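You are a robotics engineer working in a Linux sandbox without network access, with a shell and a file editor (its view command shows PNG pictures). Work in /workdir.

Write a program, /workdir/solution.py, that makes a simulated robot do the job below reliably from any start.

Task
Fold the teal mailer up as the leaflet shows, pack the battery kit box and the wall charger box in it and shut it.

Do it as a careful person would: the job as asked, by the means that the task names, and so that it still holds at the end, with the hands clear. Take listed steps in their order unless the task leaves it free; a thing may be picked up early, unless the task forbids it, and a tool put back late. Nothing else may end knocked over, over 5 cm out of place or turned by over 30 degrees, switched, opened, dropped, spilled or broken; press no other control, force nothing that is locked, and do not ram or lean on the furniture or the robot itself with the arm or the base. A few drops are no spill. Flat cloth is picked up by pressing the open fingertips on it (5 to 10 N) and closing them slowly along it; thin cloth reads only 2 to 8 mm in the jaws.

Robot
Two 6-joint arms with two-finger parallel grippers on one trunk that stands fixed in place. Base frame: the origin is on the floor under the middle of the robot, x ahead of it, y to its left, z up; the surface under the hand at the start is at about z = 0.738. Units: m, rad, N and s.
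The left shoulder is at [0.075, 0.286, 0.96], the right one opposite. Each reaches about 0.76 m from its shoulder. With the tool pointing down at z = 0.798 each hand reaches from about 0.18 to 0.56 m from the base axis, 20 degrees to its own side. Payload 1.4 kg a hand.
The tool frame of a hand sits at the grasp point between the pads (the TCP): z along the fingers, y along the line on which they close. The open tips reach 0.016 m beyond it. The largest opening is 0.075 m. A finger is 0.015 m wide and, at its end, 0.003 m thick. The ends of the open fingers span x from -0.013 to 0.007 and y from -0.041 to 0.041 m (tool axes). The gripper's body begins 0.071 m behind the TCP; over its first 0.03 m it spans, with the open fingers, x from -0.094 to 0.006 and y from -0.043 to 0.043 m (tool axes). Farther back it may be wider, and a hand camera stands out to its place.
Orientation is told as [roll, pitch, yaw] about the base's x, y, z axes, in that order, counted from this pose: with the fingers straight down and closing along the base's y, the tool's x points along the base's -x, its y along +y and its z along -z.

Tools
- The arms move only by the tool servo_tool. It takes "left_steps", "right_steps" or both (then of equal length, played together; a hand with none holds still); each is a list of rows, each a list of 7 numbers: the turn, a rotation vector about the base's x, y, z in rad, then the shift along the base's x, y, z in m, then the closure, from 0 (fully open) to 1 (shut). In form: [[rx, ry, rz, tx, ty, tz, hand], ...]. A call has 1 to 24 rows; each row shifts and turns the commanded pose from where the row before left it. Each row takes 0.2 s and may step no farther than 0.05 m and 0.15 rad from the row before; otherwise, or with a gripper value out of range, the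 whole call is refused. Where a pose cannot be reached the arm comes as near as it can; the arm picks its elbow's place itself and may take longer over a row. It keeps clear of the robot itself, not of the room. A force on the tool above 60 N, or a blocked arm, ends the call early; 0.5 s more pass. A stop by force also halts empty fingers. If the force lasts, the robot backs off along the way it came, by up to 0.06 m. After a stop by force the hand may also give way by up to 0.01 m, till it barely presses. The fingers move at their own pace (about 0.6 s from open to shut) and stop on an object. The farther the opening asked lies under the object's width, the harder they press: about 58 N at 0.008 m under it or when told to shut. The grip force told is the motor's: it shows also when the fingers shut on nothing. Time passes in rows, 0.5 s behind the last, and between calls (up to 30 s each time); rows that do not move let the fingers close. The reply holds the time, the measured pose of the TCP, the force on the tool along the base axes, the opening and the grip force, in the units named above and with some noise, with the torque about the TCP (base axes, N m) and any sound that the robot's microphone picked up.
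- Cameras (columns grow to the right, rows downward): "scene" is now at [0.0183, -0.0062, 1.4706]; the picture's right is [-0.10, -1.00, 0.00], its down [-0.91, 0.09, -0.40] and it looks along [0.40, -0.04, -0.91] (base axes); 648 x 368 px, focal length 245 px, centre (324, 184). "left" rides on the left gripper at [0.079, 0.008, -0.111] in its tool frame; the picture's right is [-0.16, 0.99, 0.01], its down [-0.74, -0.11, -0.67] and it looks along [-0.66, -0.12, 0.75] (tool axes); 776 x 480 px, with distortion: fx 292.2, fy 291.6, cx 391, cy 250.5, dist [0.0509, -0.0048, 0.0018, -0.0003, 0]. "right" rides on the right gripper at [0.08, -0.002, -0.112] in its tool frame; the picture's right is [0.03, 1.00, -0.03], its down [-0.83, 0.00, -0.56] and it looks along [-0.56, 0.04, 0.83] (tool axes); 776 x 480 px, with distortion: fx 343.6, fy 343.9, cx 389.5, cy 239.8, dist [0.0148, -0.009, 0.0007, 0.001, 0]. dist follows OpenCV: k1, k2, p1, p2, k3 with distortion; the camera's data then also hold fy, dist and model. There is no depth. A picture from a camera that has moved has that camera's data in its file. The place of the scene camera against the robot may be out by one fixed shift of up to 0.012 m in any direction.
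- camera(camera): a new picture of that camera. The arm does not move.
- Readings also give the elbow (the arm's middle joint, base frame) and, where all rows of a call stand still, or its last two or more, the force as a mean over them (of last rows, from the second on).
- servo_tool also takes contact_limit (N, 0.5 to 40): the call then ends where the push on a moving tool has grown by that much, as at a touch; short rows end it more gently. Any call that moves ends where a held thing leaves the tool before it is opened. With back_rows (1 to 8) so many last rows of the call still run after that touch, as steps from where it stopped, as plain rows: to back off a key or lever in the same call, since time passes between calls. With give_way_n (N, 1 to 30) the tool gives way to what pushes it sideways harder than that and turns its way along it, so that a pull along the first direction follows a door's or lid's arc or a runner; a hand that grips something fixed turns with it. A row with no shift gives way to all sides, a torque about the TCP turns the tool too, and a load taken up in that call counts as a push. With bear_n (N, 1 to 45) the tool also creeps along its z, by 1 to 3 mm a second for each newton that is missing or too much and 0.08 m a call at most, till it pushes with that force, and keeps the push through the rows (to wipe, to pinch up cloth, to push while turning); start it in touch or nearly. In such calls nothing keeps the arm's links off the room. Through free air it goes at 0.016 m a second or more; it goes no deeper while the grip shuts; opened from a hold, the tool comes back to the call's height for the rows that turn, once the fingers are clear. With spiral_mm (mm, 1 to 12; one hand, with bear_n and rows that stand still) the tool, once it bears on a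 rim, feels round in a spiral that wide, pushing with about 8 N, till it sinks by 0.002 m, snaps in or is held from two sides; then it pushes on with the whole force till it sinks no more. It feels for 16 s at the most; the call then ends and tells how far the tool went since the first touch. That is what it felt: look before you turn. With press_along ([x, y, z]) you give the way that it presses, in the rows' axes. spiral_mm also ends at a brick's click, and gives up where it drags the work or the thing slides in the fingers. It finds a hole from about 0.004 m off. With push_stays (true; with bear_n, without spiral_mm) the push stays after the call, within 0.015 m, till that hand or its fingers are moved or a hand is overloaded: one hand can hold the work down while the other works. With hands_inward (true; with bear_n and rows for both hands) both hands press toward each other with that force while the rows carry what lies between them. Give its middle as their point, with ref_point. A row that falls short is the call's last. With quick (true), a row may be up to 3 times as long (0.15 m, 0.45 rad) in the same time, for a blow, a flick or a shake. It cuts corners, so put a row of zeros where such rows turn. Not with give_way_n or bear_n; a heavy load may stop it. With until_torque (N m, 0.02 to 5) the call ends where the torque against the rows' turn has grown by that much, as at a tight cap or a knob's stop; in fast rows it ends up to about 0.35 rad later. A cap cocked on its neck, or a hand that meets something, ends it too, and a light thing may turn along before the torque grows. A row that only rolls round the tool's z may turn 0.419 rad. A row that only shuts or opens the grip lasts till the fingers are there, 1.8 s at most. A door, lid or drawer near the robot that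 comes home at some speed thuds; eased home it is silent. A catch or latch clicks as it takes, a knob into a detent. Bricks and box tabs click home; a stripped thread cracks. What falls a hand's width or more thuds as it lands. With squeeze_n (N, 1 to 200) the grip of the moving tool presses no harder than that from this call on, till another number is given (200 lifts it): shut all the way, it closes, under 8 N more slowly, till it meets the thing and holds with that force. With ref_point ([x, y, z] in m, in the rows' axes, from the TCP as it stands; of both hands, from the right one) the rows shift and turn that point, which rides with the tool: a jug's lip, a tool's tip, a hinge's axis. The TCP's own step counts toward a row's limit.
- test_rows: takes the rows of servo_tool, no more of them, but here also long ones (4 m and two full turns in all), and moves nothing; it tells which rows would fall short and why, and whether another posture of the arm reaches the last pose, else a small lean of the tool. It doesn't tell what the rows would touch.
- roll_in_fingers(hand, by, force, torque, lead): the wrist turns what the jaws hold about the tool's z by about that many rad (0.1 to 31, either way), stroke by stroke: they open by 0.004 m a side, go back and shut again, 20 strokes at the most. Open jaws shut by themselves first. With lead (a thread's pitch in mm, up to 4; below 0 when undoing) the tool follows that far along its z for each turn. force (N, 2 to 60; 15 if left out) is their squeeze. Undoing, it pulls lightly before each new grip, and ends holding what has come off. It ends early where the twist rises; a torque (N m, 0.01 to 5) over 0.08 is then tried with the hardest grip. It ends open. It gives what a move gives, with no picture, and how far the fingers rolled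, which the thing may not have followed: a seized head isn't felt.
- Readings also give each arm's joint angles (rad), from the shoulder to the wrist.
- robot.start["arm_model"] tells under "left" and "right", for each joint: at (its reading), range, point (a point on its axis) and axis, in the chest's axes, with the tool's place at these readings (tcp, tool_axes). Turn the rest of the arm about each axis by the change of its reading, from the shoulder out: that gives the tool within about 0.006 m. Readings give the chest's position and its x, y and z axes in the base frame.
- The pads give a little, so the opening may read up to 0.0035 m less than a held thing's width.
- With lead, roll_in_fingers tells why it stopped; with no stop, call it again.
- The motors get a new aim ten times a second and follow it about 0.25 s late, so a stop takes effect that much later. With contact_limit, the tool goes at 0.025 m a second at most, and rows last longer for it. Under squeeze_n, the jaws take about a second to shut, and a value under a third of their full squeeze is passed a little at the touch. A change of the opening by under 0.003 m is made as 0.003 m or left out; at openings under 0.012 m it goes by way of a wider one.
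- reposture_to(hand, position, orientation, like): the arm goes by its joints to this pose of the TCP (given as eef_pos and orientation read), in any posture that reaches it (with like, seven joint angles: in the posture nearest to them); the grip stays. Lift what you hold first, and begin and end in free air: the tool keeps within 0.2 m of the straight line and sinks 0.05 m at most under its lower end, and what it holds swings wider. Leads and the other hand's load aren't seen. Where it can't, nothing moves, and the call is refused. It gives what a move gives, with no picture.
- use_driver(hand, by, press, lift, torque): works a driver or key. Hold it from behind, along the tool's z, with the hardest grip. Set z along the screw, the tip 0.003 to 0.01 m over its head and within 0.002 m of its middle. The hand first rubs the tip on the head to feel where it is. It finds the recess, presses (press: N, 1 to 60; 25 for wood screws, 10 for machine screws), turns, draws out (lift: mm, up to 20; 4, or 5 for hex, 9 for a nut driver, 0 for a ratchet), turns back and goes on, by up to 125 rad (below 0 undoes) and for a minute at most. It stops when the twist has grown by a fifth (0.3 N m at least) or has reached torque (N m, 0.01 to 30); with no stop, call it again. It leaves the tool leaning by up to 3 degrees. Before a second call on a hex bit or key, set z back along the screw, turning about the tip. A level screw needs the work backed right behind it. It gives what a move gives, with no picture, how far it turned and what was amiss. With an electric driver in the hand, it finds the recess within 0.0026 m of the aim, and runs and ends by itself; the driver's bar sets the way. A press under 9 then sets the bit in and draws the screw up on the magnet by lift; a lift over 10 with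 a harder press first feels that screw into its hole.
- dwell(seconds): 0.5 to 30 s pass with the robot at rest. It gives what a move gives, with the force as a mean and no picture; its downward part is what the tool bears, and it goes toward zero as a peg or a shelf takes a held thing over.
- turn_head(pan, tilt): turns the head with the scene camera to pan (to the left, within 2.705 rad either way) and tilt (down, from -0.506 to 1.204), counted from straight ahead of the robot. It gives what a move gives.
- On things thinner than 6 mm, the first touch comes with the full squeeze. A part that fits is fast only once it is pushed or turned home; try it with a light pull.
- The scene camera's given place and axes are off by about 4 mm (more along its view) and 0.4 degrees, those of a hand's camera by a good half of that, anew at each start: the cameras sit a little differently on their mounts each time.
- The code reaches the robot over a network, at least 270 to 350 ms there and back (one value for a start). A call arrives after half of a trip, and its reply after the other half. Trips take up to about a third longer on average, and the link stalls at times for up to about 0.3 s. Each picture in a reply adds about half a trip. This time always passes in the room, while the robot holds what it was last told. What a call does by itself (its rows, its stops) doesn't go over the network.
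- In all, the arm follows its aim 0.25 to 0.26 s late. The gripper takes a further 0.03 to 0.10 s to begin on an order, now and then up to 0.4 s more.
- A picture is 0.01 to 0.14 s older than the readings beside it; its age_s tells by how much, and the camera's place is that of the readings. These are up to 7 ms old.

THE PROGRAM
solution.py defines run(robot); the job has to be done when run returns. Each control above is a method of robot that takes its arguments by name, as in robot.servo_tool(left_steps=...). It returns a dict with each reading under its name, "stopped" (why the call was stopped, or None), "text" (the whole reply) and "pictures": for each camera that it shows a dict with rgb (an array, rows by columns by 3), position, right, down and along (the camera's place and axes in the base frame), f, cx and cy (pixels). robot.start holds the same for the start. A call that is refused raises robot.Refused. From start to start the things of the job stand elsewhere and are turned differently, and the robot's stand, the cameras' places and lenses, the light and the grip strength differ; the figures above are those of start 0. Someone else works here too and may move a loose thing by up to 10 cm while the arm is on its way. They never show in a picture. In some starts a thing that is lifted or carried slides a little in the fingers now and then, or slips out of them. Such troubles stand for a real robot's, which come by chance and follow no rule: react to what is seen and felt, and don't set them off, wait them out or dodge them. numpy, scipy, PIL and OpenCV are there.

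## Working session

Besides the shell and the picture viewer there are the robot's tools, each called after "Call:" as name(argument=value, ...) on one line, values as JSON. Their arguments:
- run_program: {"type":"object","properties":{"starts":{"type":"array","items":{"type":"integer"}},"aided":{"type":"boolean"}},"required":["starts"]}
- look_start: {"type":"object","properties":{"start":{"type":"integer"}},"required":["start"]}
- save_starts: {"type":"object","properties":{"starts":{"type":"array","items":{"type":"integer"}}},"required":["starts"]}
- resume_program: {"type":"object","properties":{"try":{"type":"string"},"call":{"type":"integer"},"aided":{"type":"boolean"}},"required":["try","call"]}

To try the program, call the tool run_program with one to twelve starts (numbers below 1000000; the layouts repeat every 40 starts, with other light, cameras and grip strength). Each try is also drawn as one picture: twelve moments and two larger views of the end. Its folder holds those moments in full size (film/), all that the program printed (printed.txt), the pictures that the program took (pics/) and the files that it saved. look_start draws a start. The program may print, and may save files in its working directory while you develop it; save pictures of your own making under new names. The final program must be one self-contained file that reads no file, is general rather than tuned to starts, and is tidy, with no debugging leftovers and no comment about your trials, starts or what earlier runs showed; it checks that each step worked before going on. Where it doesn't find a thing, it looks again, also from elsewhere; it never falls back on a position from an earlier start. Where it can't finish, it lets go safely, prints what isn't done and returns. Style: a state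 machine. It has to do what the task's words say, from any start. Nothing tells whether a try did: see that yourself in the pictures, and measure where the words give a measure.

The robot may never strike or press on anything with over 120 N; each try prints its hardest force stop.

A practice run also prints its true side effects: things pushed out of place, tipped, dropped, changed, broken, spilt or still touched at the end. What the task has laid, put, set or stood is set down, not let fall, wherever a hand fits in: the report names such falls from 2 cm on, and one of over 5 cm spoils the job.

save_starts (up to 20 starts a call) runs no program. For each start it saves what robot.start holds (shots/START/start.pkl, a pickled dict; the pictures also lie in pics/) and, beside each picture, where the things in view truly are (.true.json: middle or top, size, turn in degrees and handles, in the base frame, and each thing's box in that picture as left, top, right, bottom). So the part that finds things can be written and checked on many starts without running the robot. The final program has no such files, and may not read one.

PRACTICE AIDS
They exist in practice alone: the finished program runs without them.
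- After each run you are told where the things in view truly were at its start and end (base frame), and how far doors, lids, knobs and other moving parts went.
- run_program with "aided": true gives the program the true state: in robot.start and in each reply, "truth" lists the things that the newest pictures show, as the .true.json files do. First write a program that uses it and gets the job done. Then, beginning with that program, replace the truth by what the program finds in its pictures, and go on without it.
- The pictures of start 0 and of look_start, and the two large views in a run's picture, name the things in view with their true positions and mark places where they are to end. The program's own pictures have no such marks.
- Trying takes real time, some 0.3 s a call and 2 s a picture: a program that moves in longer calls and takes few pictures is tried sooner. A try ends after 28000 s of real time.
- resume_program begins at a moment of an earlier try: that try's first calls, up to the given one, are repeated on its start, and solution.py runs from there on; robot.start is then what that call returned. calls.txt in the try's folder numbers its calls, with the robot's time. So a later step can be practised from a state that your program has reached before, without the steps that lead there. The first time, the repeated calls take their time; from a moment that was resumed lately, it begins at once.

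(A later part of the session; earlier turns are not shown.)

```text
truly, at the end (base frame, m): teal mailer middle [0.388, 0.237, 0.735], turned -88.0 degrees; battery kit box middle [0.305, -0.188, 0.743], turned 89.0 degrees; teal mailer inside top [0.392, 0.237, 0.736], turned -88.0 degrees; wall charger box middle [0.553, -0.145, 0.746], turned -173.0 degrees; earpiece middle [0.525, -0.297, 0.751], turned -83.0 degrees; logic board middle [0.588, -0.279, 0.751], turned -83.0 degrees; charging port board middle [0.595, -0.331, 0.751], turned -83.0 degrees; teal mailer right inner wall middle [0.395, 0.019, 0.735], turned to 0.0 degrees (shut 90.0, open 0.0); teal mailer left outer wall middle [0.383, 0.38, 0.735], turned to 0.0 degrees (shut 90.0, open 0.0); parts carrier middle [0.547, -0.385, 0.742], turned -83.0 degrees; teal mailer left wall top middle [0.382, 0.418, 0.735], turned to 0.0 degrees (shut 90.0, open 0.0); teal mailer left inner wall middle [0.381, 0.455, 0.735], turned to 0.0 degrees (shut 90.0, open 0.0); teal mailer left front ear middle [0.284, 0.368, 0.735], turned to -0.0 degrees (shut 90.0, open 0.0); teal mailer left back ear middle [0.483, 0.375, 0.735], turned to 0.0 degrees (shut 90.0, open 0.0); phone battery pack middle [0.603, -0.395, 0.752], turned -83.0 degrees; teal mailer right wall top middle [0.394, 0.056, 0.735], turned to 0.0 degrees (shut 90.0, open 0.0)
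truly, parts that move: teal mailer front wall turns from 90 (shut) to 0 (open) degrees: 0 at the start, 0 to 0 on the way, 0 at the end; teal mailer right front ear turns from 90 (shut) to 0 (open) degrees: -0 at the start, -0 to -0 on the way, -0 at the end; teal mailer right outer wall turns from 90 (shut) to 0 (open) degrees: 0 at the start, 0 to 0 on the way, 0 at the end; teal mailer back wall turns from 90 (shut) to 0 (open) degrees: -0 at the start, -0 to -0 on the way, -0 at the end; teal mailer right wall top turns from 90 (shut) to 0 (open) degrees: 0 at the start, 0 to 0 on the way, 0 at the end; teal mailer left front ear turns from 90 (shut) to 0 (open) degrees: -0 at the start, -0 to -0 on the way, -0 at the end; teal mailer left outer wall turns from 90 (shut) to 0 (open) degrees: 0 at the start, 0 to 0 on the way, 0 at the end; teal mailer right back ear turns from 90 (shut) to 0 (open) degrees: 0 at the start, 0 to 0 on the way, 0 at the end
blank 0.9719897366427128 [np.float64(297.42885941267014)] [388.1 233.3 725.4]
252/0.93 121/0.92 173/0.96 126/0.97 124/0.88 161/0.84 119/0.83 [0.4 0.2 0.5 0.2 0.2 0.3 0.4]
217/0.92 163/0.81 232/0.91 203/0.94 161/0.87 184/0.85 124/0.94 [0.5 0.3 0.3 0.1 0.4 0.3 0.3]
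CHECKPOINT cal 35
plan l[74,20,382,20] r[77,24,399,20] B-136@0 c0.5
plan r[20,20,280,20] B-438@0 c0.0
plan r[20,20,280,20] B-426@0 c0.0

start 9: the program ran to its end; ended at 89 s after 44 calls; force stops 0; side effects: none; picture: runs/064_start9/film.png
truly, at the start (base frame, m): teal mailer middle [0.447, 0.158, 0.743], turned -133.0 degrees; battery kit box middle [0.364, -0.176, 0.751], turned -142.0 degrees; teal mailer inside top [0.45, 0.155, 0.745], turned -133.0 degrees; wall charger box middle [0.612, -0.173, 0.755], turned 112.0 degrees; lens ring middle [0.426, -0.456, 0.756], turned -125.0 degrees; lens ring middle [0.452, -0.418, 0.756], turned -125.0 degrees; loudspeaker middle [0.464, -0.488, 0.758], turned -125.0 degrees; yellow cloth middle [0.493, 0.638, 0.76], its own corners [[0.577, 0.646, 0.748], [0.523, 0.587, 0.744], [0.406, 0.621, 0.743], [0.46, 0.752, 0.744]], 29% lying open; sim reader middle [0.494, -0.445, 0.758], turned -125.0 degrees; camera module middle [0.486, -0.371, 0.758], turned -125.0 degrees; charging coil middle [0.51, -0.538, 0.756], turned -125.0 degrees; parts carrier middle [0.516, -0.435, 0.749], turned -125.0 degrees; vibration motor middle [0.525, -0.401, 0.758], turned -125.0 degrees; camera module middle [0.512, -0.333, 0.758], turned -125.0 degrees; teal mailer left front ear middle [0.467, 0.325, 0.743], turned to -0.0 degrees (shut 90.0, open 0.0); phone battery pack middle [0.552, -0.479, 0.759], turned -125.0 degrees
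truly, at the end (base frame, m): teal mailer middle [0.447, 0.158, 0.743], turned -133.0 degrees; battery kit box middle [0.364, -0.176, 0.751], turned -142.0 degrees; teal mailer inside top [0.45, 0.155, 0.745], turned -133.0 degrees; wall charger box middle [0.612, -0.173, 0.755], turned 112.0 degrees; teal mailer right lid wing middle [0.509, -0.07, 0.743], turned to 0.0 degrees (shut 90.0, open 0.0); teal mailer tuck flap middle [0.663, -0.045, 0.743], turned to -0.0 degrees (shut 90.0, open 0.0); logic board middle [0.613, -0.393, 0.758], turned -125.0 degrees; teal mailer lid middle [0.593, 0.021, 0.743], turned to -0.0 degrees (shut 90.0, open 0.0); teal mailer right back ear middle [0.427, -0.008, 0.743], turned to 0.0 degrees (shut 90.0, open 0.0); charging port board middle [0.586, -0.431, 0.758], turned -125.0 degrees; teal mailer left front ear middle [0.467, 0.325, 0.743], turned to -0.0 degrees (shut 90.0, open 0.0); teal mailer front wall middle [0.374, 0.227, 0.743], turned to 0.0 degrees (shut 90.0, open 0.0); parts carrier middle [0.516, -0.435, 0.749], turned -125.0 degrees; teal mailer left outer wall middle [0.545, 0.262, 0.743], turned to 0.0 degrees (shut 90.0, open 0.0); teal mailer left wall top middle [0.571, 0.29, 0.743], turned to 0.0 degrees (shut 90.0, open 0.0); teal mailer left inner wall middle [0.597, 0.317, 0.743], turned to 0.0 degrees (shut 90.0, open 0.0)
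truly, parts that move: teal mailer left front ear turns from 90 (shut) to 0 (open) degrees: -0 at the start, -0 to -0 on the way, -0 at the end; teal mailer front wall turns from 90 (shut) to 0 (open) degrees: 0 at the start, 0 to 0 on the way, 0 at the end; teal mailer left outer wall turns from 90 (shut) to 0 (open) degrees: 0 at the start, 0 to 0 on the way, 0 at the end; teal mailer left wall top turns from 90 (shut) to 0 (open) degrees: 0 at the start, 0 to 0 on the way, 0 at the end; teal mailer back wall turns from 90 (shut) to 0 (open) degrees: -0 at the start, -0 to -0 on the way, -0 at the end; teal mailer left back ear turns from 90 (shut) to 0 (open) degrees: 0 at the start, 0 to 0 on the way, 0 at the end; teal mailer right front ear turns from 90 (shut) to 0 (open) degrees: -0 at the start, -0 to -0 on the way, -0 at the end; teal mailer left inner wall turns from 90 (shut) to 0 (open) degrees: 0 at the start, 0 to 0 on the way, 0 at the end
blank 0.9414802783882463 [np.float64(289.97592574357986)] [449.5 150.7 736.9]
187/0.92 80/0.89 155/0.87 140/0.90 137/0.90 200/0.84 187/0.91 [0.4 0.3 0.6 0.4 0.3 0.5 0.3]
239/0.95 220/0.90 207/0.89 165/0.88 196/0.94 142/0.90 90/0.80 [0.4 0.4 0.2 0.5 0.4 0.4 0.5]
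CHECKPOINT cal 35
plan l[76,21,391,20] r[77,22,398,20] B-132@0 c0.4
plan r[20,20,280,20] B-338@0 c0.0
plan r[20,20,280,20] B-362@0 c0.0

start 10: the program ran to its end; ended at 93 s after 45 calls; force stops 0; side effects: none; picture: runs/064_start10/film.png
truly, at the start (base frame, m): teal mailer middle [0.311, 0.294, 0.744], turned -72.0 degrees; battery kit box middle [0.57, 0.053, 0.751], turned -151.0 degrees; teal mailer inside top [0.315, 0.295, 0.745], turned -72.0 degrees; wall charger box middle [0.454, 0.027, 0.756], turned -100.0 degrees; teal mailer front wall middle [0.216, 0.262, 0.744], turned to 0.0 degrees (shut 90.0, open 0.0); teal mailer left outer wall middle [0.267, 0.43, 0.744], turned to 0.0 degrees (shut 90.0, open 0.0); teal mailer left front ear middle [0.174, 0.391, 0.744], turned to -0.0 degrees (shut 90.0, open 0.0); teal mailer back wall middle [0.407, 0.325, 0.744], turned to -0.0 degrees (shut 90.0, open 0.0); teal mailer left wall top middle [0.255, 0.466, 0.744], turned to 0.0 degrees (shut 90.0, open 0.0); teal mailer left back ear middle [0.364, 0.453, 0.744], turned to 0.0 degrees (shut 90.0, open 0.0); teal mailer right outer wall middle [0.356, 0.158, 0.744], turned to 0.0 degrees (shut 90.0, open 0.0); teal mailer right front ear middle [0.259, 0.134, 0.744], turned to -0.0 degrees (shut 90.0, open 0.0); teal mailer left inner wall middle [0.243, 0.501, 0.744], turned to 0.0 degrees (shut 90.0, open 0.0); teal mailer right back ear middle [0.448, 0.197, 0.744], turned to 0.0 degrees (shut 90.0, open 0.0); teal mailer right wall top middle [0.368, 0.122, 0.744], turned to 0.0 degrees (shut 90.0, open 0.0); teal mailer lid middle [0.502, 0.357, 0.744], turned to -0.0 degrees (shut 90.0, open 0.0)
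truly, at the end (base frame, m): teal mailer middle [0.311, 0.294, 0.744], turned -72.0 degrees; battery kit box middle [0.57, 0.053, 0.751], turned -151.0 degrees; teal mailer inside top [0.315, 0.295, 0.745], turned -72.0 degrees; wall charger box middle [0.454, 0.027, 0.756], turned -100.0 degrees; teal mailer right inner wall middle [0.379, 0.087, 0.744], turned to 0.0 degrees (shut 90.0, open 0.0); teal mailer right wall top middle [0.368, 0.122, 0.744], turned to 0.0 degrees (shut 90.0, open 0.0); camera module middle [0.537, -0.09, 0.759], turned -76.0 degrees; teal mailer right outer wall middle [0.356, 0.158, 0.744], turned to 0.0 degrees (shut 90.0, open 0.0); teal mailer right front ear middle [0.259, 0.134, 0.744], turned to -0.0 degrees (shut 90.0, open 0.0); teal mailer left outer wall middle [0.267, 0.43, 0.744], turned to 0.0 degrees (shut 90.0, open 0.0); camera module middle [0.549, -0.139, 0.759], turned -76.0 degrees; teal mailer right back ear middle [0.448, 0.197, 0.744], turned to 0.0 degrees (shut 90.0, open 0.0); earpiece middle [0.591, -0.077, 0.759], turned -76.0 degrees; teal mailer left wall top middle [0.255, 0.466, 0.744], turned to 0.0 degrees (shut 90.0, open 0.0); teal mailer left back ear middle [0.364, 0.453, 0.744], turned to 0.0 degrees (shut 90.0, open 0.0); teal mailer left inner wall middle [0.243, 0.501, 0.744], turned to 0.0 degrees (shut 90.0, open 0.0)
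truly, parts that move: teal mailer front wall turns from 90 (shut) to 0 (open) degrees: 0 at the start, 0 to 0 on the way, 0 at the end; teal mailer left outer wall turns from 90 (shut) to 0 (open) degrees: 0 at the start, 0 to 0 on the way, 0 at the end; teal mailer left front ear turns from 90 (shut) to 0 (open) degrees: -0 at the start, -0 to -0 on the way, -0 at the end; teal mailer back wall turns from 90 (shut) to 0 (open) degrees: -0 at the start, -0 to -0 on the way, -0 at the end; teal mailer left wall top turns from 90 (shut) to 0 (open) degrees: 0 at the start, 0 to 0 on the way, 0 at the end; teal mailer left back ear turns from 90 (shut) to 0 (open) degrees: 0 at the start, 0 to 0 on the way, 0 at the end; teal mailer right outer wall turns from 90 (shut) to 0 (open) degrees: 0 at the start, 0 to 0 on the way, 0 at the end; teal mailer right front ear turns from 90 (shut) to 0 (open) degrees: -0 at the start, -0 to -0 on the way, -0 at the end
blank 0.9033171568793812 [np.float64(235.7657779455185)] [308.4 299.  742. ]
238/0.91 119/0.88 182/0.94 135/0.97 113/0.86 169/0.90 148/0.86 [0.5 0.4 0.3 0.3 0.5 0.5 0.3]
219/0.89 93/0.81 236/0.87 215/0.91 166/0.85 203/0.89 116/0.86 [0.6 0.6 0.9 0.5 0.5 0.6 0.7]
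CHECKPOINT cal 35
plan l[68,18,353,21] r[78,24,401,20] B-105@0 c0.9
plan r[20,20,281,20] B-284@0 c0.0
plan r[20,20,280,20] B-253@0 c0.0

start 15: the program ran to its end; ended at 88 s after 44 calls; force stops 0; side effects: none; picture: runs/064_start15/film.png
truly, at the start (base frame, m): teal mailer middle [0.372, 0.142, 0.733], turned -100.0 degrees; battery kit box middle [0.585, -0.191, 0.739], turned 165.0 degrees; teal mailer inside top [0.376, 0.141, 0.734], turned -100.0 degrees; wall charger box middle [0.611, -0.091, 0.744], turned 71.0 degrees; lens ring middle [0.46, -0.497, 0.746], turned -91.0 degrees; lens ring middle [0.461, -0.446, 0.746], turned -91.0 degrees; loudspeaker middle [0.516, -0.502, 0.748], turned -91.0 degrees; camera module middle [0.462, -0.383, 0.748], turned -91.0 degrees; sim reader middle [0.517, -0.445, 0.747], turned -91.0 degrees; teal mailer front wall middle [0.273, 0.158, 0.733], turned to 0.0 degrees (shut 90.0, open 0.0); teal mailer right front ear middle [0.251, 0.025, 0.733], turned to -0.0 degrees (shut 90.0, open 0.0); camera module middle [0.463, -0.333, 0.748], turned -91.0 degrees; vibration motor middle [0.518, -0.386, 0.748], turned -91.0 degrees; parts carrier middle [0.53, -0.422, 0.739], turned -91.0 degrees; teal mailer right outer wall middle [0.348, 0.001, 0.733], turned to 0.0 degrees (shut 90.0, open 0.0); charging coil middle [0.591, -0.519, 0.745], turned -91.0 degrees
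truly, at the end (base frame, m): teal mailer middle [0.372, 0.142, 0.733], turned -100.0 degrees; battery kit box middle [0.585, -0.191, 0.739], turned 165.0 degrees; teal mailer inside top [0.376, 0.141, 0.734], turned -100.0 degrees; wall charger box middle [0.611, -0.091, 0.744], turned 71.0 degrees; teal mailer right lid wing middle [0.55, -0.013, 0.733], turned to 0.0 degrees (shut 90.0, open 0.0); teal mailer right back ear middle [0.448, -0.008, 0.733], turned to 0.0 degrees (shut 90.0, open 0.0); logic board middle [0.595, -0.325, 0.747], turned -91.0 degrees; teal mailer right inner wall middle [0.336, -0.073, 0.733], turned to 0.0 degrees (shut 90.0, open 0.0); teal mailer right wall top middle [0.342, -0.037, 0.733], turned to 0.0 degrees (shut 90.0, open 0.0); teal mailer lid middle [0.57, 0.109, 0.733], turned to -0.0 degrees (shut 90.0, open 0.0); teal mailer right outer wall middle [0.348, 0.001, 0.733], turned to 0.0 degrees (shut 90.0, open 0.0); teal mailer left outer wall middle [0.396, 0.283, 0.733], turned to 0.0 degrees (shut 90.0, open 0.0); teal mailer tuck flap middle [0.664, 0.093, 0.733], turned to -0.0 degrees (shut 90.0, open 0.0); teal mailer left wall top middle [0.402, 0.32, 0.733], turned to 0.0 degrees (shut 90.0, open 0.0); teal mailer left front ear middle [0.296, 0.291, 0.733], turned to -0.0 degrees (shut 90.0, open 0.0); teal mailer left inner wall middle [0.408, 0.357, 0.733], turned to 0.0 degrees (shut 90.0, open 0.0)
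truly, parts that move: teal mailer front wall turns from 90 (shut) to 0 (open) degrees: 0 at the start, 0 to 0 on the way, 0 at the end; teal mailer right front ear turns from 90 (shut) to 0 (open) degrees: -0 at the start, -0 to -0 on the way, -0 at the end; teal mailer right outer wall turns from 90 (shut) to 0 (open) degrees: 0 at the start, 0 to 0 on the way, 0 at the end; teal mailer left inner wall turns from 90 (shut) to 0 (open) degrees: 0 at the start, 0 to 0 on the way, 0 at the end; teal mailer left front ear turns from 90 (shut) to 0 (open) degrees: -0 at the start, -0 to -0 on the way, -0 at the end; teal mailer left wall top turns from 90 (shut) to 0 (open) degrees: 0 at the start, 0 to 0 on the way, 0 at the end; teal mailer left outer wall turns from 90 (shut) to 0 (open) degrees: 0 at the start, 0 to 0 on the way, 0 at the end; teal mailer back wall turns from 90 (shut) to 0 (open) degrees: -0 at the start, -0 to -0 on the way, -0 at the end
blank 0.9725243967848939 [np.float64(299.5375142097473)] [366.9 138.5 731.5]
253/0.92 132/0.91 200/0.97 135/0.97 121/0.90 171/0.89 159/0.93 [0.4 0.5 0.4 0.3 0.4 0.4 0.6]
205/0.89 208/0.88 218/0.88 168/0.93 146/0.87 131/0.84 128/0.84 [0.4 0.4 0.4 0.3 0.4 0.7 0.3]
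CHECKPOINT cal 35
plan l[78,20,394,20] r[80,20,400,20] B-132@0 c0.1
plan r[20,20,280,20] B-382@0 c0.0
plan r[20,20,280,20] B-298@0 c0.0

start 16: the program ran to its end; ended at 89 s after 43 calls; force stops 0; side effects: none; picture: runs/064_start16/film.png
truly, at the start (base frame, m): teal mailer middle [0.42, 0.275, 0.74], turned -57.0 degrees; battery kit box middle [0.351, -0.048, 0.749], turned -21.0 degrees; teal mailer inside top [0.423, 0.277, 0.742], turned -57.0 degrees; wall charger box middle [0.625, -0.071, 0.752], turned 81.0 degrees; teal mailer left front ear middle [0.263, 0.335, 0.74], turned to -0.0 degrees (shut 90.0, open 0.0); teal mailer front wall middle [0.335, 0.22, 0.74], turned to 0.0 degrees (shut 90.0, open 0.0); teal mailer left outer wall middle [0.343, 0.395, 0.74], turned to 0.0 degrees (shut 90.0, open 0.0); teal mailer left wall top middle [0.323, 0.427, 0.74], turned to 0.0 degrees (shut 90.0, open 0.0); teal mailer left inner wall middle [0.302, 0.458, 0.74], turned to 0.0 degrees (shut 90.0, open 0.0); teal mailer left back ear middle [0.431, 0.442, 0.74], turned to 0.0 degrees (shut 90.0, open 0.0); lens ring middle [0.507, -0.354, 0.755], turned -81.0 degrees; teal mailer back wall middle [0.505, 0.329, 0.74], turned to -0.0 degrees (shut 90.0, open 0.0); lens ring middle [0.515, -0.4, 0.755], turned -81.0 degrees; camera module middle [0.497, -0.296, 0.757], turned -81.0 degrees; teal mailer right front ear middle [0.409, 0.107, 0.74], turned to -0.0 degrees (shut 90.0, open 0.0); camera module middle [0.49, -0.25, 0.757], turned -81.0 degrees
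truly, at the end (base frame, m): teal mailer middle [0.42, 0.275, 0.74], turned -57.0 degrees; battery kit box middle [0.351, -0.048, 0.749], turned -21.0 degrees; teal mailer inside top [0.423, 0.277, 0.742], turned -57.0 degrees; wall charger box middle [0.625, -0.071, 0.752], turned 81.0 degrees; logic board middle [0.606, -0.221, 0.756], turned -81.0 degrees; charging port board middle [0.614, -0.268, 0.756], turned -81.0 degrees; teal mailer right inner wall middle [0.537, 0.091, 0.74], turned to 0.0 degrees (shut 90.0, open 0.0); teal mailer left outer wall middle [0.343, 0.395, 0.74], turned to 0.0 degrees (shut 90.0, open 0.0); teal mailer left back ear middle [0.431, 0.442, 0.74], turned to 0.0 degrees (shut 90.0, open 0.0); teal mailer left wall top middle [0.323, 0.427, 0.74], turned to 0.0 degrees (shut 90.0, open 0.0); teal mailer right wall top middle [0.517, 0.122, 0.74], turned to 0.0 degrees (shut 90.0, open 0.0); parts carrier middle [0.565, -0.321, 0.747], turned -81.0 degrees; teal mailer left inner wall middle [0.302, 0.458, 0.74], turned to 0.0 degrees (shut 90.0, open 0.0); phone battery pack middle [0.623, -0.327, 0.757], turned -81.0 degrees; teal mailer back wall middle [0.505, 0.329, 0.74], turned to -0.0 degrees (shut 90.0, open 0.0); teal mailer left front ear middle [0.263, 0.335, 0.74], turned to -0.0 degrees (shut 90.0, open 0.0)
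truly, parts that move: teal mailer left front ear turns from 90 (shut) to 0 (open) degrees: -0 at the start, -0 to -0 on the way, -0 at the end; teal mailer front wall turns from 90 (shut) to 0 (open) degrees: 0 at the start, 0 to 0 on the way, 0 at the end; teal mailer left outer wall turns from 90 (shut) to 0 (open) degrees: 0 at the start, 0 to 0 on the way, 0 at the end; teal mailer left wall top turns from 90 (shut) to 0 (open) degrees: 0 at the start, 0 to 0 on the way, 0 at the end; teal mailer left inner wall turns from 90 (shut) to 0 (open) degrees: 0 at the start, 0 to 0 on the way, 0 at the end; teal mailer left back ear turns from 90 (shut) to 0 (open) degrees: 0 at the start, 0 to 0 on the way, 0 at the end; teal mailer back wall turns from 90 (shut) to 0 (open) degrees: -0 at the start, -0 to -0 on the way, -0 at the end; teal mailer right front ear turns from 90 (shut) to 0 (open) degrees: -0 at the start, -0 to -0 on the way, -0 at the end
blank 0.9573761054024791 [np.float64(289.1275838315487)] [419.9 271.3 735. ]
197/0.89 147/0.90 222/0.94 131/0.97 117/0.90 159/0.91 110/0.94 [0.5 0.3 0.3 0.4 0.2 0.4 0.3]
202/0.85 83/0.76 237/0.89 181/0.89 188/0.86 87/0.87 [2.  1.1 0.9 0.8 1.8 0.8]
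CHECKPOINT cal 33
plan l[65,20,362,20] r[74,28,402,21] B-129@0 c1.2
plan r[20,20,280,20] B-296@0 c0.0
plan r[20,20,280,20] B-396@0 c0.0

start 18: the program crashed; ended at 85 s after 41 calls; force stops 0; side effects: none; picture: runs/064_start18/film.png
truly, at the start (base frame, m): teal mailer middle [0.28, 0.157, 0.733], turned -101.0 degrees; battery kit box middle [0.293, -0.167, 0.74], turned 106.0 degrees; teal mailer inside top [0.284, 0.156, 0.735], turned -101.0 degrees; wall charger box middle [0.395, -0.108, 0.745], turned 139.0 degrees; teal mailer back wall middle [0.379, 0.138, 0.733], turned to -0.0 degrees (shut 90.0, open 0.0); teal mailer right inner wall middle [0.239, -0.057, 0.733], turned to 0.0 degrees (shut 90.0, open 0.0); teal mailer front wall middle [0.181, 0.176, 0.733], turned to 0.0 degrees (shut 90.0, open 0.0); teal mailer right wall top middle [0.246, -0.021, 0.733], turned to 0.0 degrees (shut 90.0, open 0.0); teal mailer right back ear middle [0.352, 0.006, 0.733], turned to 0.0 degrees (shut 90.0, open 0.0); teal mailer left outer wall middle [0.307, 0.297, 0.733], turned to 0.0 degrees (shut 90.0, open 0.0); teal mailer right outer wall middle [0.253, 0.017, 0.733], turned to 0.0 degrees (shut 90.0, open 0.0); camera module middle [0.418, -0.26, 0.749], turned -83.0 degrees; teal mailer left back ear middle [0.403, 0.271, 0.733], turned to 0.0 degrees (shut 90.0, open 0.0); teal mailer left front ear middle [0.208, 0.308, 0.733], turned to -0.0 degrees (shut 90.0, open 0.0); teal mailer left wall top middle [0.314, 0.335, 0.733], turned to 0.0 degrees (shut 90.0, open 0.0); teal mailer right front ear middle [0.157, 0.043, 0.733], turned to -0.0 degrees (shut 90.0, open 0.0)
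truly, at the end (base frame, m): teal mailer middle [0.28, 0.157, 0.733], turned -101.0 degrees; battery kit box middle [0.293, -0.167, 0.74], turned 106.0 degrees; teal mailer inside top [0.284, 0.156, 0.735], turned -101.0 degrees; wall charger box middle [0.395, -0.108, 0.745], turned 139.0 degrees; teal mailer right inner wall middle [0.239, -0.057, 0.733], turned to 0.0 degrees (shut 90.0, open 0.0); teal mailer right wall top middle [0.246, -0.021, 0.733], turned to 0.0 degrees (shut 90.0, open 0.0); camera module middle [0.418, -0.26, 0.749], turned -83.0 degrees; teal mailer right outer wall middle [0.253, 0.017, 0.733], turned to 0.0 degrees (shut 90.0, open 0.0); camera module middle [0.423, -0.308, 0.749], turned -83.0 degrees; teal mailer right back ear middle [0.352, 0.006, 0.733], turned to 0.0 degrees (shut 90.0, open 0.0); teal mailer left outer wall middle [0.307, 0.297, 0.733], turned to 0.0 degrees (shut 90.0, open 0.0); teal mailer left wall top middle [0.314, 0.335, 0.733], turned to 0.0 degrees (shut 90.0, open 0.0); earpiece middle [0.468, -0.254, 0.749], turned -83.0 degrees; teal mailer left front ear middle [0.208, 0.308, 0.733], turned to -0.0 degrees (shut 90.0, open 0.0); teal mailer right front ear middle [0.157, 0.043, 0.733], turned to -0.0 degrees (shut 90.0, open 0.0); teal mailer left inner wall middle [0.321, 0.371, 0.733], turned to 0.0 degrees (shut 90.0, open 0.0)
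truly, parts that move: teal mailer back wall turns from 90 (shut) to 0 (open) degrees: -0 at the start, -0 to -0 on the way, -0 at the end; teal mailer right inner wall turns from 90 (shut) to 0 (open) degrees: 0 at the start, 0 to 0 on the way, 0 at the end; teal mailer front wall turns from 90 (shut) to 0 (open) degrees: 0 at the start, 0 to 0 on the way, 0 at the end; teal mailer right wall top turns from 90 (shut) to 0 (open) degrees: 0 at the start, 0 to 0 on the way, 0 at the end; teal mailer right back ear turns from 90 (shut) to 0 (open) degrees: 0 at the start, 0 to 0 on the way, 0 at the end; teal mailer left outer wall turns from 90 (shut) to 0 (open) degrees: 0 at the start, 0 to 0 on the way, 0 at the end; teal mailer right outer wall turns from 90 (shut) to 0 (open) degrees: 0 at the start, 0 to 0 on the way, 0 at the end; teal mailer left back ear turns from 90 (shut) to 0 (open) degrees: 0 at the start, 0 to 0 on the way, 0 at the end
blank 0.7193613033016006 [np.float64(221.563281416893)] [271.4 152.3 726. ]
190/0.82 95/0.92 199/0.97 129/0.97 98/0.88 158/0.89 138/0.90 [0.6 0.3 0.3 0.3 0.4 0.2 0.6]
199/0.87 207/0.80 219/0.89 159/0.90 127/0.93 140/0.94 142/0.88 [0.3 0.4 0.4 0.3 0.5 0.6 0.7]
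CHECKPOINT cal 35
plan l[79,20,392,20] r[80,20,400,20] B-130@0 c0.1
plan r[20,20,280,20] B-333@0 c0.0
   [41] right hand out of reach, approached as far as the arm can: row 11 (row 11: the arm would meet the robot's body; short by 0.005 m and 0.017 rad)
cut [('left', array([1.6, 1. , 0.5])), ('right', array([2. , 1.7, 0.5]))]
Traceback (most recent call last):
  File "solution.py", line 1664, in run
    ps=job.plan({'right':partial(look_at,m,true_carton(job,n).place[:3,3],280,20)}); job.approach(ps); snap('right')
                                                                                     ~~~~~~~~~~~~^^^^
  File "solution.py", line 1437, in approach
    self.travel({path.hand: path.joints[0] for path in paths}, {path.hand: path.stops[0].opening for path in paths})
    ~~~~~~~~~~~^^^^^^^^^^^^^^^^^^^^^^^^^^^^^^^^^^^^^^^^^^^^^^^^^^^^^^^^^^^^^^^^^^^^^^^^^^^^^^^^^^^^^^^^^^^^^^^^^^^^^
  File "solution.py", line 1429, in travel
    waiting = [hand for hand, q in goals.items() if not go(hand, q)]
                                                        ~~^^^^^^^^^
  File "solution.py", line 1424, in go
    self.rig.swing({hand: route})
    ~~~~~~~~~~~~~~^^^^^^^^^^^^^^^
  File "solution.py", line 727, in swing
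    self.play(rows)
    ~~~~~~~~~^^^^^^
  File "solution.py", line 636, in play
    raise Trouble(why)
<run_path>.Trouble: right hand out of reach, approached as far as the arm can: row 11 (row 11: the arm would meet the robot's body; short by 0.005 m and 0.017 rad)

start 22: the program ran to its end; ended at 90 s after 44 calls; force stops 0; side effects: none; picture: runs/064_start22/film.png
truly, at the start (base frame, m): teal mailer middle [0.297, 0.146, 0.734], turned -73.0 degrees; battery kit box middle [0.577, -0.004, 0.741], turned -49.0 degrees; teal mailer inside top [0.301, 0.148, 0.735], turned -73.0 degrees; wall charger box middle [0.449, -0.093, 0.745], turned 87.0 degrees; teal mailer back wall middle [0.394, 0.176, 0.734], turned to 0.0 degrees (shut 90.0, open 0.0); teal mailer left back ear middle [0.353, 0.304, 0.734], turned to 0.0 degrees (shut 90.0, open 0.0); teal mailer left outer wall middle [0.256, 0.283, 0.734], turned to 0.0 degrees (shut 90.0, open 0.0); teal mailer lid middle [0.489, 0.204, 0.734], turned to 0.0 degrees (shut 90.0, open 0.0); teal mailer left lid wing middle [0.454, 0.322, 0.734], turned to 0.0 degrees (shut 90.0, open 0.0); teal mailer left wall top middle [0.245, 0.32, 0.734], turned to 0.0 degrees (shut 90.0, open 0.0); lens ring middle [0.466, -0.38, 0.748], turned -81.0 degrees; teal mailer left inner wall middle [0.234, 0.355, 0.734], turned to 0.0 degrees (shut 90.0, open 0.0); lens ring middle [0.458, -0.332, 0.748], turned -81.0 degrees; teal mailer right back ear middle [0.431, 0.046, 0.734], turned to 0.0 degrees (shut 90.0, open 0.0); teal mailer front wall middle [0.2, 0.117, 0.734], turned to 0.0 degrees (shut 90.0, open 0.0); teal mailer tuck flap middle [0.581, 0.232, 0.734], turned to 0.0 degrees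 (shut 90.0, open 0.0)
truly, at the end (base frame, m): teal mailer middle [0.297, 0.146, 0.734], turned -73.0 degrees; battery kit box middle [0.577, -0.004, 0.741], turned -49.0 degrees; teal mailer inside top [0.301, 0.148, 0.735], turned -73.0 degrees; wall charger box middle [0.449, -0.093, 0.745], turned 87.0 degrees; teal mailer right inner wall middle [0.36, -0.062, 0.734], turned to 0.0 degrees (shut 90.0, open 0.0); teal mailer right wall top middle [0.349, -0.027, 0.734], turned to 0.0 degrees (shut 90.0, open 0.0); camera module middle [0.442, -0.226, 0.75], turned -81.0 degrees; earpiece middle [0.491, -0.218, 0.75], turned -81.0 degrees; teal mailer right outer wall middle [0.338, 0.01, 0.734], turned to 0.0 degrees (shut 90.0, open 0.0); camera module middle [0.449, -0.273, 0.75], turned -81.0 degrees; teal mailer right back ear middle [0.431, 0.046, 0.734], turned to 0.0 degrees (shut 90.0, open 0.0); logic board middle [0.555, -0.198, 0.749], turned -81.0 degrees; vibration motor middle [0.498, -0.268, 0.75], turned -81.0 degrees; teal mailer right front ear middle [0.24, -0.012, 0.734], turned to -0.0 degrees (shut 90.0, open 0.0); charging port board middle [0.562, -0.247, 0.749], turned -81.0 degrees; lens ring middle [0.458, -0.332, 0.748], turned -81.0 degrees
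truly, parts that move: teal mailer back wall turns from 90 (shut) to 0 (open) degrees: 0 at the start, 0 to 0 on the way, 0 at the end; teal mailer left back ear turns from 90 (shut) to 0 (open) degrees: 0 at the start, 0 to 0 on the way, 0 at the end; teal mailer left outer wall turns from 90 (shut) to 0 (open) degrees: 0 at the start, 0 to 0 on the way, 0 at the end; teal mailer lid turns from 90 (shut) to 0 (open) degrees: 0 at the start, 0 to 0 on the way, 0 at the end; teal mailer left lid wing turns from 90 (shut) to 0 (open) degrees: 0 at the start, 0 to 0 on the way, 0 at the end; teal mailer left wall top turns from 90 (shut) to 0 (open) degrees: 0 at the start, 0 to 0 on the way, 0 at the end; teal mailer left inner wall turns from 90 (shut) to 0 (open) degrees: 0 at the start, 0 to 0 on the way, 0 at the end; teal mailer right back ear turns from 90 (shut) to 0 (open) degrees: 0 at the start, 0 to 0 on the way, 0 at the end
blank 0.7769589100787843 [np.float64(237.74942648410797)] [307.1 140.6 724.1]
181/0.90 120/0.88 224/0.93 121/0.95 89/0.91 141/0.91 112/0.86 [0.5 0.4 0.3 0.4 0.4 0.3 0.4]
183/0.81 138/0.80 215/0.88 174/0.93 124/0.86 169/0.84 110/0.86 [0.4 0.2 0.4 0.4 0.4 0.3 0.3]
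CHECKPOINT cal 35
plan l[79,20,395,20] r[80,20,400,20] B-132@0 c0.1
plan r[20,20,280,20] B-253@0 c0.0
plan r[20,20,280,20] B-290@0 c0.0

start 23: the program ran to its end; ended at 92 s after 45 calls; force stops 0; side effects: none; picture: runs/064_start23/film.png
truly, at the start (base frame, m): teal mailer middle [0.319, 0.336, 0.746], turned -90.0 degrees; battery kit box middle [0.308, -0.002, 0.754], turned 82.0 degrees; teal mailer inside top [0.323, 0.336, 0.748], turned -90.0 degrees; wall charger box middle [0.637, 0.057, 0.757], turned -151.0 degrees; teal mailer front wall middle [0.219, 0.336, 0.746], turned to 0.0 degrees (shut 90.0, open 0.0); camera module middle [0.515, -0.22, 0.763], turned -37.0 degrees; teal mailer right front ear middle [0.22, 0.201, 0.746], turned to -0.0 degrees (shut 90.0, open 0.0); teal mailer right outer wall middle [0.32, 0.193, 0.746], turned to 0.0 degrees (shut 90.0, open 0.0); teal mailer left front ear middle [0.219, 0.471, 0.746], turned to -0.0 degrees (shut 90.0, open 0.0); teal mailer back wall middle [0.421, 0.336, 0.746], turned to -0.0 degrees (shut 90.0, open 0.0); teal mailer left outer wall middle [0.319, 0.479, 0.746], turned to 0.0 degrees (shut 90.0, open 0.0); camera module middle [0.552, -0.248, 0.763], turned -37.0 degrees; teal mailer right wall top middle [0.32, 0.155, 0.746], turned to 0.0 degrees (shut 90.0, open 0.0); teal mailer left wall top middle [0.319, 0.517, 0.746], turned to 0.0 degrees (shut 90.0, open 0.0); teal mailer right back ear middle [0.419, 0.201, 0.746], turned to 0.0 degrees (shut 90.0, open 0.0); earpiece middle [0.545, -0.18, 0.762], turned -37.0 degrees
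truly, at the end (base frame, m): teal mailer middle [0.319, 0.336, 0.746], turned -90.0 degrees; battery kit box middle [0.308, -0.002, 0.754], turned 82.0 degrees; teal mailer inside top [0.323, 0.336, 0.748], turned -90.0 degrees; wall charger box middle [0.637, 0.057, 0.757], turned -151.0 degrees; logic board middle [0.577, -0.121, 0.762], turned -37.0 degrees; charging port board middle [0.615, -0.149, 0.762], turned -37.0 degrees; teal mailer right lid wing middle [0.521, 0.214, 0.746], turned to 0.0 degrees (shut 90.0, open 0.0); teal mailer left outer wall middle [0.319, 0.479, 0.746], turned to 0.0 degrees (shut 90.0, open 0.0); teal mailer left wall top middle [0.319, 0.517, 0.746], turned to 0.0 degrees (shut 90.0, open 0.0); teal mailer right back ear middle [0.419, 0.201, 0.746], turned to 0.0 degrees (shut 90.0, open 0.0); teal mailer left front ear middle [0.219, 0.471, 0.746], turned to -0.0 degrees (shut 90.0, open 0.0); phone battery pack middle [0.662, -0.185, 0.762], turned -37.0 degrees; teal mailer left back ear middle [0.419, 0.471, 0.746], turned to 0.0 degrees (shut 90.0, open 0.0); teal mailer left inner wall middle [0.319, 0.554, 0.746], turned to 0.0 degrees (shut 90.0, open 0.0); teal mailer front wall middle [0.219, 0.336, 0.746], turned to 0.0 degrees (shut 90.0, open 0.0); parts carrier middle [0.617, -0.22, 0.753], turned -37.0 degrees
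truly, parts that move: teal mailer front wall turns from 90 (shut) to 0 (open) degrees: 0 at the start, 0 to 0 on the way, 0 at the end; teal mailer right front ear turns from 90 (shut) to 0 (open) degrees: -0 at the start, -0 to -0 on the way, -0 at the end; teal mailer right outer wall turns from 90 (shut) to 0 (open) degrees: 0 at the start, 0 to 0 on the way, 0 at the end; teal mailer left front ear turns from 90 (shut) to 0 (open) degrees: -0 at the start, -0 to -0 on the way, -0 at the end; teal mailer back wall turns from 90 (shut) to 0 (open) degrees: -0 at the start, -0 to -0 on the way, -0 at the end; teal mailer left outer wall turns from 90 (shut) to 0 (open) degrees: 0 at the start, 0 to 0 on the way, 0 at the end; teal mailer right wall top turns from 90 (shut) to 0 (open) degrees: 0 at the start, 0 to 0 on the way, 0 at the end; teal mailer left wall top turns from 90 (shut) to 0 (open) degrees: 0 at the start, 0 to 0 on the way, 0 at the end
blank 0.9648901186090835 [np.float64(272.09901344776154)] [326.9 340.  743. ]
174/0.90 88/0.94 148/0.96 99/0.96 154/0.90 198/0.87 195/0.91 [0.5 0.2 0.4 0.2 0.2 0.4 0.2]
234/0.93 215/0.94 244/0.94 250/0.94 217/0.90 227/0.92 126/0.87 [0.3 0.5 0.3 0.5 0.5 0.2 0.3]
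CHECKPOINT cal 35
plan l[69,17,357,21] r[76,27,403,21] B-125@0 c1.2
plan r[20,20,280,20] B-251@0 c0.0
plan r[22,27,292,21] B-353@0 c0.6

start 28: the program ran to its end; ended at 93 s after 44 calls; force stops 0; side effects: none; picture: runs/064_start28/film.png
truly, at the start (base frame, m): teal mailer middle [0.489, 0.113, 0.745], turned -153.0 degrees; battery kit box middle [0.333, -0.204, 0.753], turned -94.0 degrees; teal mailer inside top [0.49, 0.109, 0.746], turned -153.0 degrees; wall charger box middle [0.483, -0.238, 0.757], turned -58.0 degrees; lens ring middle [0.389, -0.516, 0.759], turned -148.0 degrees; lens ring middle [0.428, -0.491, 0.759], turned -148.0 degrees; loudspeaker middle [0.414, -0.561, 0.76], turned -148.0 degrees; sim reader middle [0.457, -0.533, 0.76], turned -148.0 degrees; camera module middle [0.477, -0.46, 0.761], turned -148.0 degrees; charging coil middle [0.438, -0.627, 0.758], turned -148.0 degrees; parts carrier middle [0.482, -0.532, 0.751], turned -148.0 degrees; vibration motor middle [0.503, -0.505, 0.76], turned -148.0 degrees; camera module middle [0.516, -0.436, 0.761], turned -148.0 degrees; phone battery pack middle [0.499, -0.589, 0.761], turned -148.0 degrees; earpiece middle [0.543, -0.479, 0.76], turned -148.0 degrees; yellow cloth middle [0.542, 0.537, 0.762], its own corners [[0.627, 0.538, 0.749], [0.568, 0.484, 0.746], [0.455, 0.528, 0.744], [0.52, 0.654, 0.746]], 29% lying open
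truly, at the end (base frame, m): teal mailer middle [0.489, 0.113, 0.745], turned -153.0 degrees; battery kit box middle [0.333, -0.204, 0.753], turned -94.0 degrees; teal mailer inside top [0.49, 0.109, 0.746], turned -153.0 degrees; wall charger box middle [0.483, -0.238, 0.757], turned -58.0 degrees; teal mailer right lid wing middle [0.469, -0.123, 0.745], turned to 0.0 degrees (shut 90.0, open 0.0); camera module middle [0.516, -0.436, 0.761], turned -148.0 degrees; camera module middle [0.477, -0.46, 0.761], turned -148.0 degrees; teal mailer front wall middle [0.443, 0.203, 0.745], turned to 0.0 degrees (shut 90.0, open 0.0); teal mailer right back ear middle [0.413, -0.037, 0.745], turned to 0.0 degrees (shut 90.0, open 0.0); teal mailer tuck flap middle [0.622, -0.152, 0.745], turned to -0.0 degrees (shut 90.0, open 0.0); teal mailer left front ear middle [0.564, 0.262, 0.745], turned to -0.0 degrees (shut 90.0, open 0.0); earpiece middle [0.543, -0.479, 0.76], turned -148.0 degrees; vibration motor middle [0.503, -0.505, 0.76], turned -148.0 degrees; teal mailer lid middle [0.579, -0.066, 0.745], turned to -0.0 degrees (shut 90.0, open 0.0); teal mailer right front ear middle [0.323, 0.141, 0.745], turned to -0.0 degrees (shut 90.0, open 0.0); sim reader middle [0.457, -0.533, 0.76], turned -148.0 degrees
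truly, parts that move: teal mailer front wall turns from 90 (shut) to 0 (open) degrees: 0 at the start, 0 to 0 on the way, 0 at the end; teal mailer right front ear turns from 90 (shut) to 0 (open) degrees: -0 at the start, -0 to -0 on the way, -0 at the end; teal mailer left front ear turns from 90 (shut) to 0 (open) degrees: -0 at the start, -0 to -0 on the way, -0 at the end; teal mailer right outer wall turns from 90 (shut) to 0 (open) degrees: 0 at the start, 0 to 0 on the way, 0 at the end; teal mailer left outer wall turns from 90 (shut) to 0 (open) degrees: 0 at the start, 0 to 0 on the way, 0 at the end; teal mailer back wall turns from 90 (shut) to 0 (open) degrees: -0 at the start, -0 to -0 on the way, -0 at the end; teal mailer right wall top turns from 90 (shut) to 0 (open) degrees: 0 at the start, 0 to 0 on the way, 0 at the end; teal mailer left wall top turns from 90 (shut) to 0 (open) degrees: 0 at the start, 0 to 0 on the way, 0 at the end
blank 0.9370676985563943 [np.float64(293.3021896481514)] [482.1 103.9 729. ]
203/0.91 100/0.87 170/0.87 161/0.93 173/0.93 191/0.83 234/0.89 [0.4 0.7 1.  0.5 0.5 0.3 3.7]
213/0.93 192/0.90 172/0.85 120/0.85 154/0.94 125/0.90 75/0.85 [0.4 0.3 0.3 0.6 0.6 0.5 0.5]
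CHECKPOINT cal 35
plan l[71,23,387,20] r[75,23,396,20] B-145@0 c0.5
plan r[20,20,280,20] B-340@0 c0.0
plan r[20,20,280,20] B-358@0 c0.0

start 37: the program ran to its end; ended at 92 s after 44 calls; force stops 0; side effects: none; picture: runs/064_start37/film.png
truly, at the start (base frame, m): teal mailer middle [0.38, 0.199, 0.749], turned -46.0 degrees; battery kit box middle [0.652, 0.108, 0.756], turned -69.0 degrees; teal mailer inside top [0.383, 0.202, 0.75], turned -46.0 degrees; wall charger box middle [0.375, -0.105, 0.759], turned 154.0 degrees; teal mailer left outer wall middle [0.281, 0.302, 0.749], turned to 0.0 degrees (shut 90.0, open 0.0); teal mailer left wall top middle [0.255, 0.33, 0.749], turned to 0.0 degrees (shut 90.0, open 0.0); teal mailer left back ear middle [0.359, 0.366, 0.749], turned to 0.0 degrees (shut 90.0, open 0.0); teal mailer left front ear middle [0.215, 0.228, 0.749], turned to -0.0 degrees (shut 90.0, open 0.0); teal mailer left inner wall middle [0.229, 0.357, 0.749], turned to 0.0 degrees (shut 90.0, open 0.0); teal mailer back wall middle [0.453, 0.269, 0.749], turned to -0.0 degrees (shut 90.0, open 0.0); teal mailer front wall middle [0.308, 0.129, 0.749], turned to 0.0 degrees (shut 90.0, open 0.0); lens ring middle [0.563, -0.353, 0.763], turned -80.0 degrees; lens ring middle [0.572, -0.404, 0.763], turned -80.0 degrees; camera module middle [0.552, -0.29, 0.766], turned -80.0 degrees; teal mailer left lid wing middle [0.441, 0.427, 0.749], turned to 0.0 degrees (shut 90.0, open 0.0); camera module middle [0.542, -0.239, 0.766], turned -80.0 degrees
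truly, at the end (base frame, m): teal mailer middle [0.38, 0.199, 0.749], turned -46.0 degrees; battery kit box middle [0.652, 0.108, 0.756], turned -69.0 degrees; teal mailer inside top [0.383, 0.202, 0.75], turned -46.0 degrees; wall charger box middle [0.375, -0.105, 0.759], turned 154.0 degrees; teal mailer right front ear middle [0.402, 0.033, 0.749], turned to -0.0 degrees (shut 90.0, open 0.0); teal mailer left back ear middle [0.359, 0.366, 0.749], turned to 0.0 degrees (shut 90.0, open 0.0); teal mailer left outer wall middle [0.281, 0.302, 0.749], turned to 0.0 degrees (shut 90.0, open 0.0); teal mailer left wall top middle [0.255, 0.33, 0.749], turned to 0.0 degrees (shut 90.0, open 0.0); teal mailer left lid wing middle [0.441, 0.427, 0.749], turned to 0.0 degrees (shut 90.0, open 0.0); teal mailer back wall middle [0.453, 0.269, 0.749], turned to -0.0 degrees (shut 90.0, open 0.0); camera module middle [0.542, -0.239, 0.766], turned -80.0 degrees; teal mailer left inner wall middle [0.229, 0.357, 0.749], turned to 0.0 degrees (shut 90.0, open 0.0); teal mailer front wall middle [0.308, 0.129, 0.749], turned to 0.0 degrees (shut 90.0, open 0.0); teal mailer lid middle [0.525, 0.338, 0.749], turned to -0.0 degrees (shut 90.0, open 0.0); teal mailer right wall top middle [0.506, 0.069, 0.749], turned to 0.0 degrees (shut 90.0, open 0.0); teal mailer right inner wall middle [0.531, 0.042, 0.749], turned to 0.0 degrees (shut 90.0, open 0.0)
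truly, parts that move: teal mailer left outer wall turns from 90 (shut) to 0 (open) degrees: 0 at the start, 0 to 0 on the way, 0 at the end; teal mailer left wall top turns from 90 (shut) to 0 (open) degrees: 0 at the start, 0 to 0 on the way, 0 at the end; teal mailer left back ear turns from 90 (shut) to 0 (open) degrees: 0 at the start, 0 to 0 on the way, 0 at the end; teal mailer left front ear turns from 90 (shut) to 0 (open) degrees: -0 at the start, -0 to -0 on the way, -0 at the end; teal mailer left inner wall turns from 90 (shut) to 0 (open) degrees: 0 at the start, 0 to 0 on the way, 0 at the end; teal mailer back wall turns from 90 (shut) to 0 (open) degrees: -0 at the start, -0 to -0 on the way, -0 at the end; teal mailer front wall turns from 90 (shut) to 0 (open) degrees: 0 at the start, 0 to 0 on the way, 0 at the end; teal mailer left lid wing turns from 90 (shut) to 0 (open) degrees: 0 at the start, 0 to 0 on the way, 0 at the end
blank 0.9309435387452444 [np.float64(284.86872285604477)] [384.3 198.7 748.5]
169/0.90 151/0.84 200/0.91 119/0.94 86/0.90 106/0.83 117/0.91 [0.4 0.5 0.5 0.4 0.6 0.5 0.3]
225/0.83 119/0.80 220/0.83 158/0.81 145/0.79 146/0.76 64/0.75 [0.5 0.4 0.3 0.3 0.3 0.4 0.5]
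CHECKPOINT cal 35
plan l[72,20,376,20] r[78,23,399,20] B-129@0 c0.7
plan r[28,31,320,22] B-217@0 c1.2
plan r[20,20,280,20] B-319@0 c0.0
```

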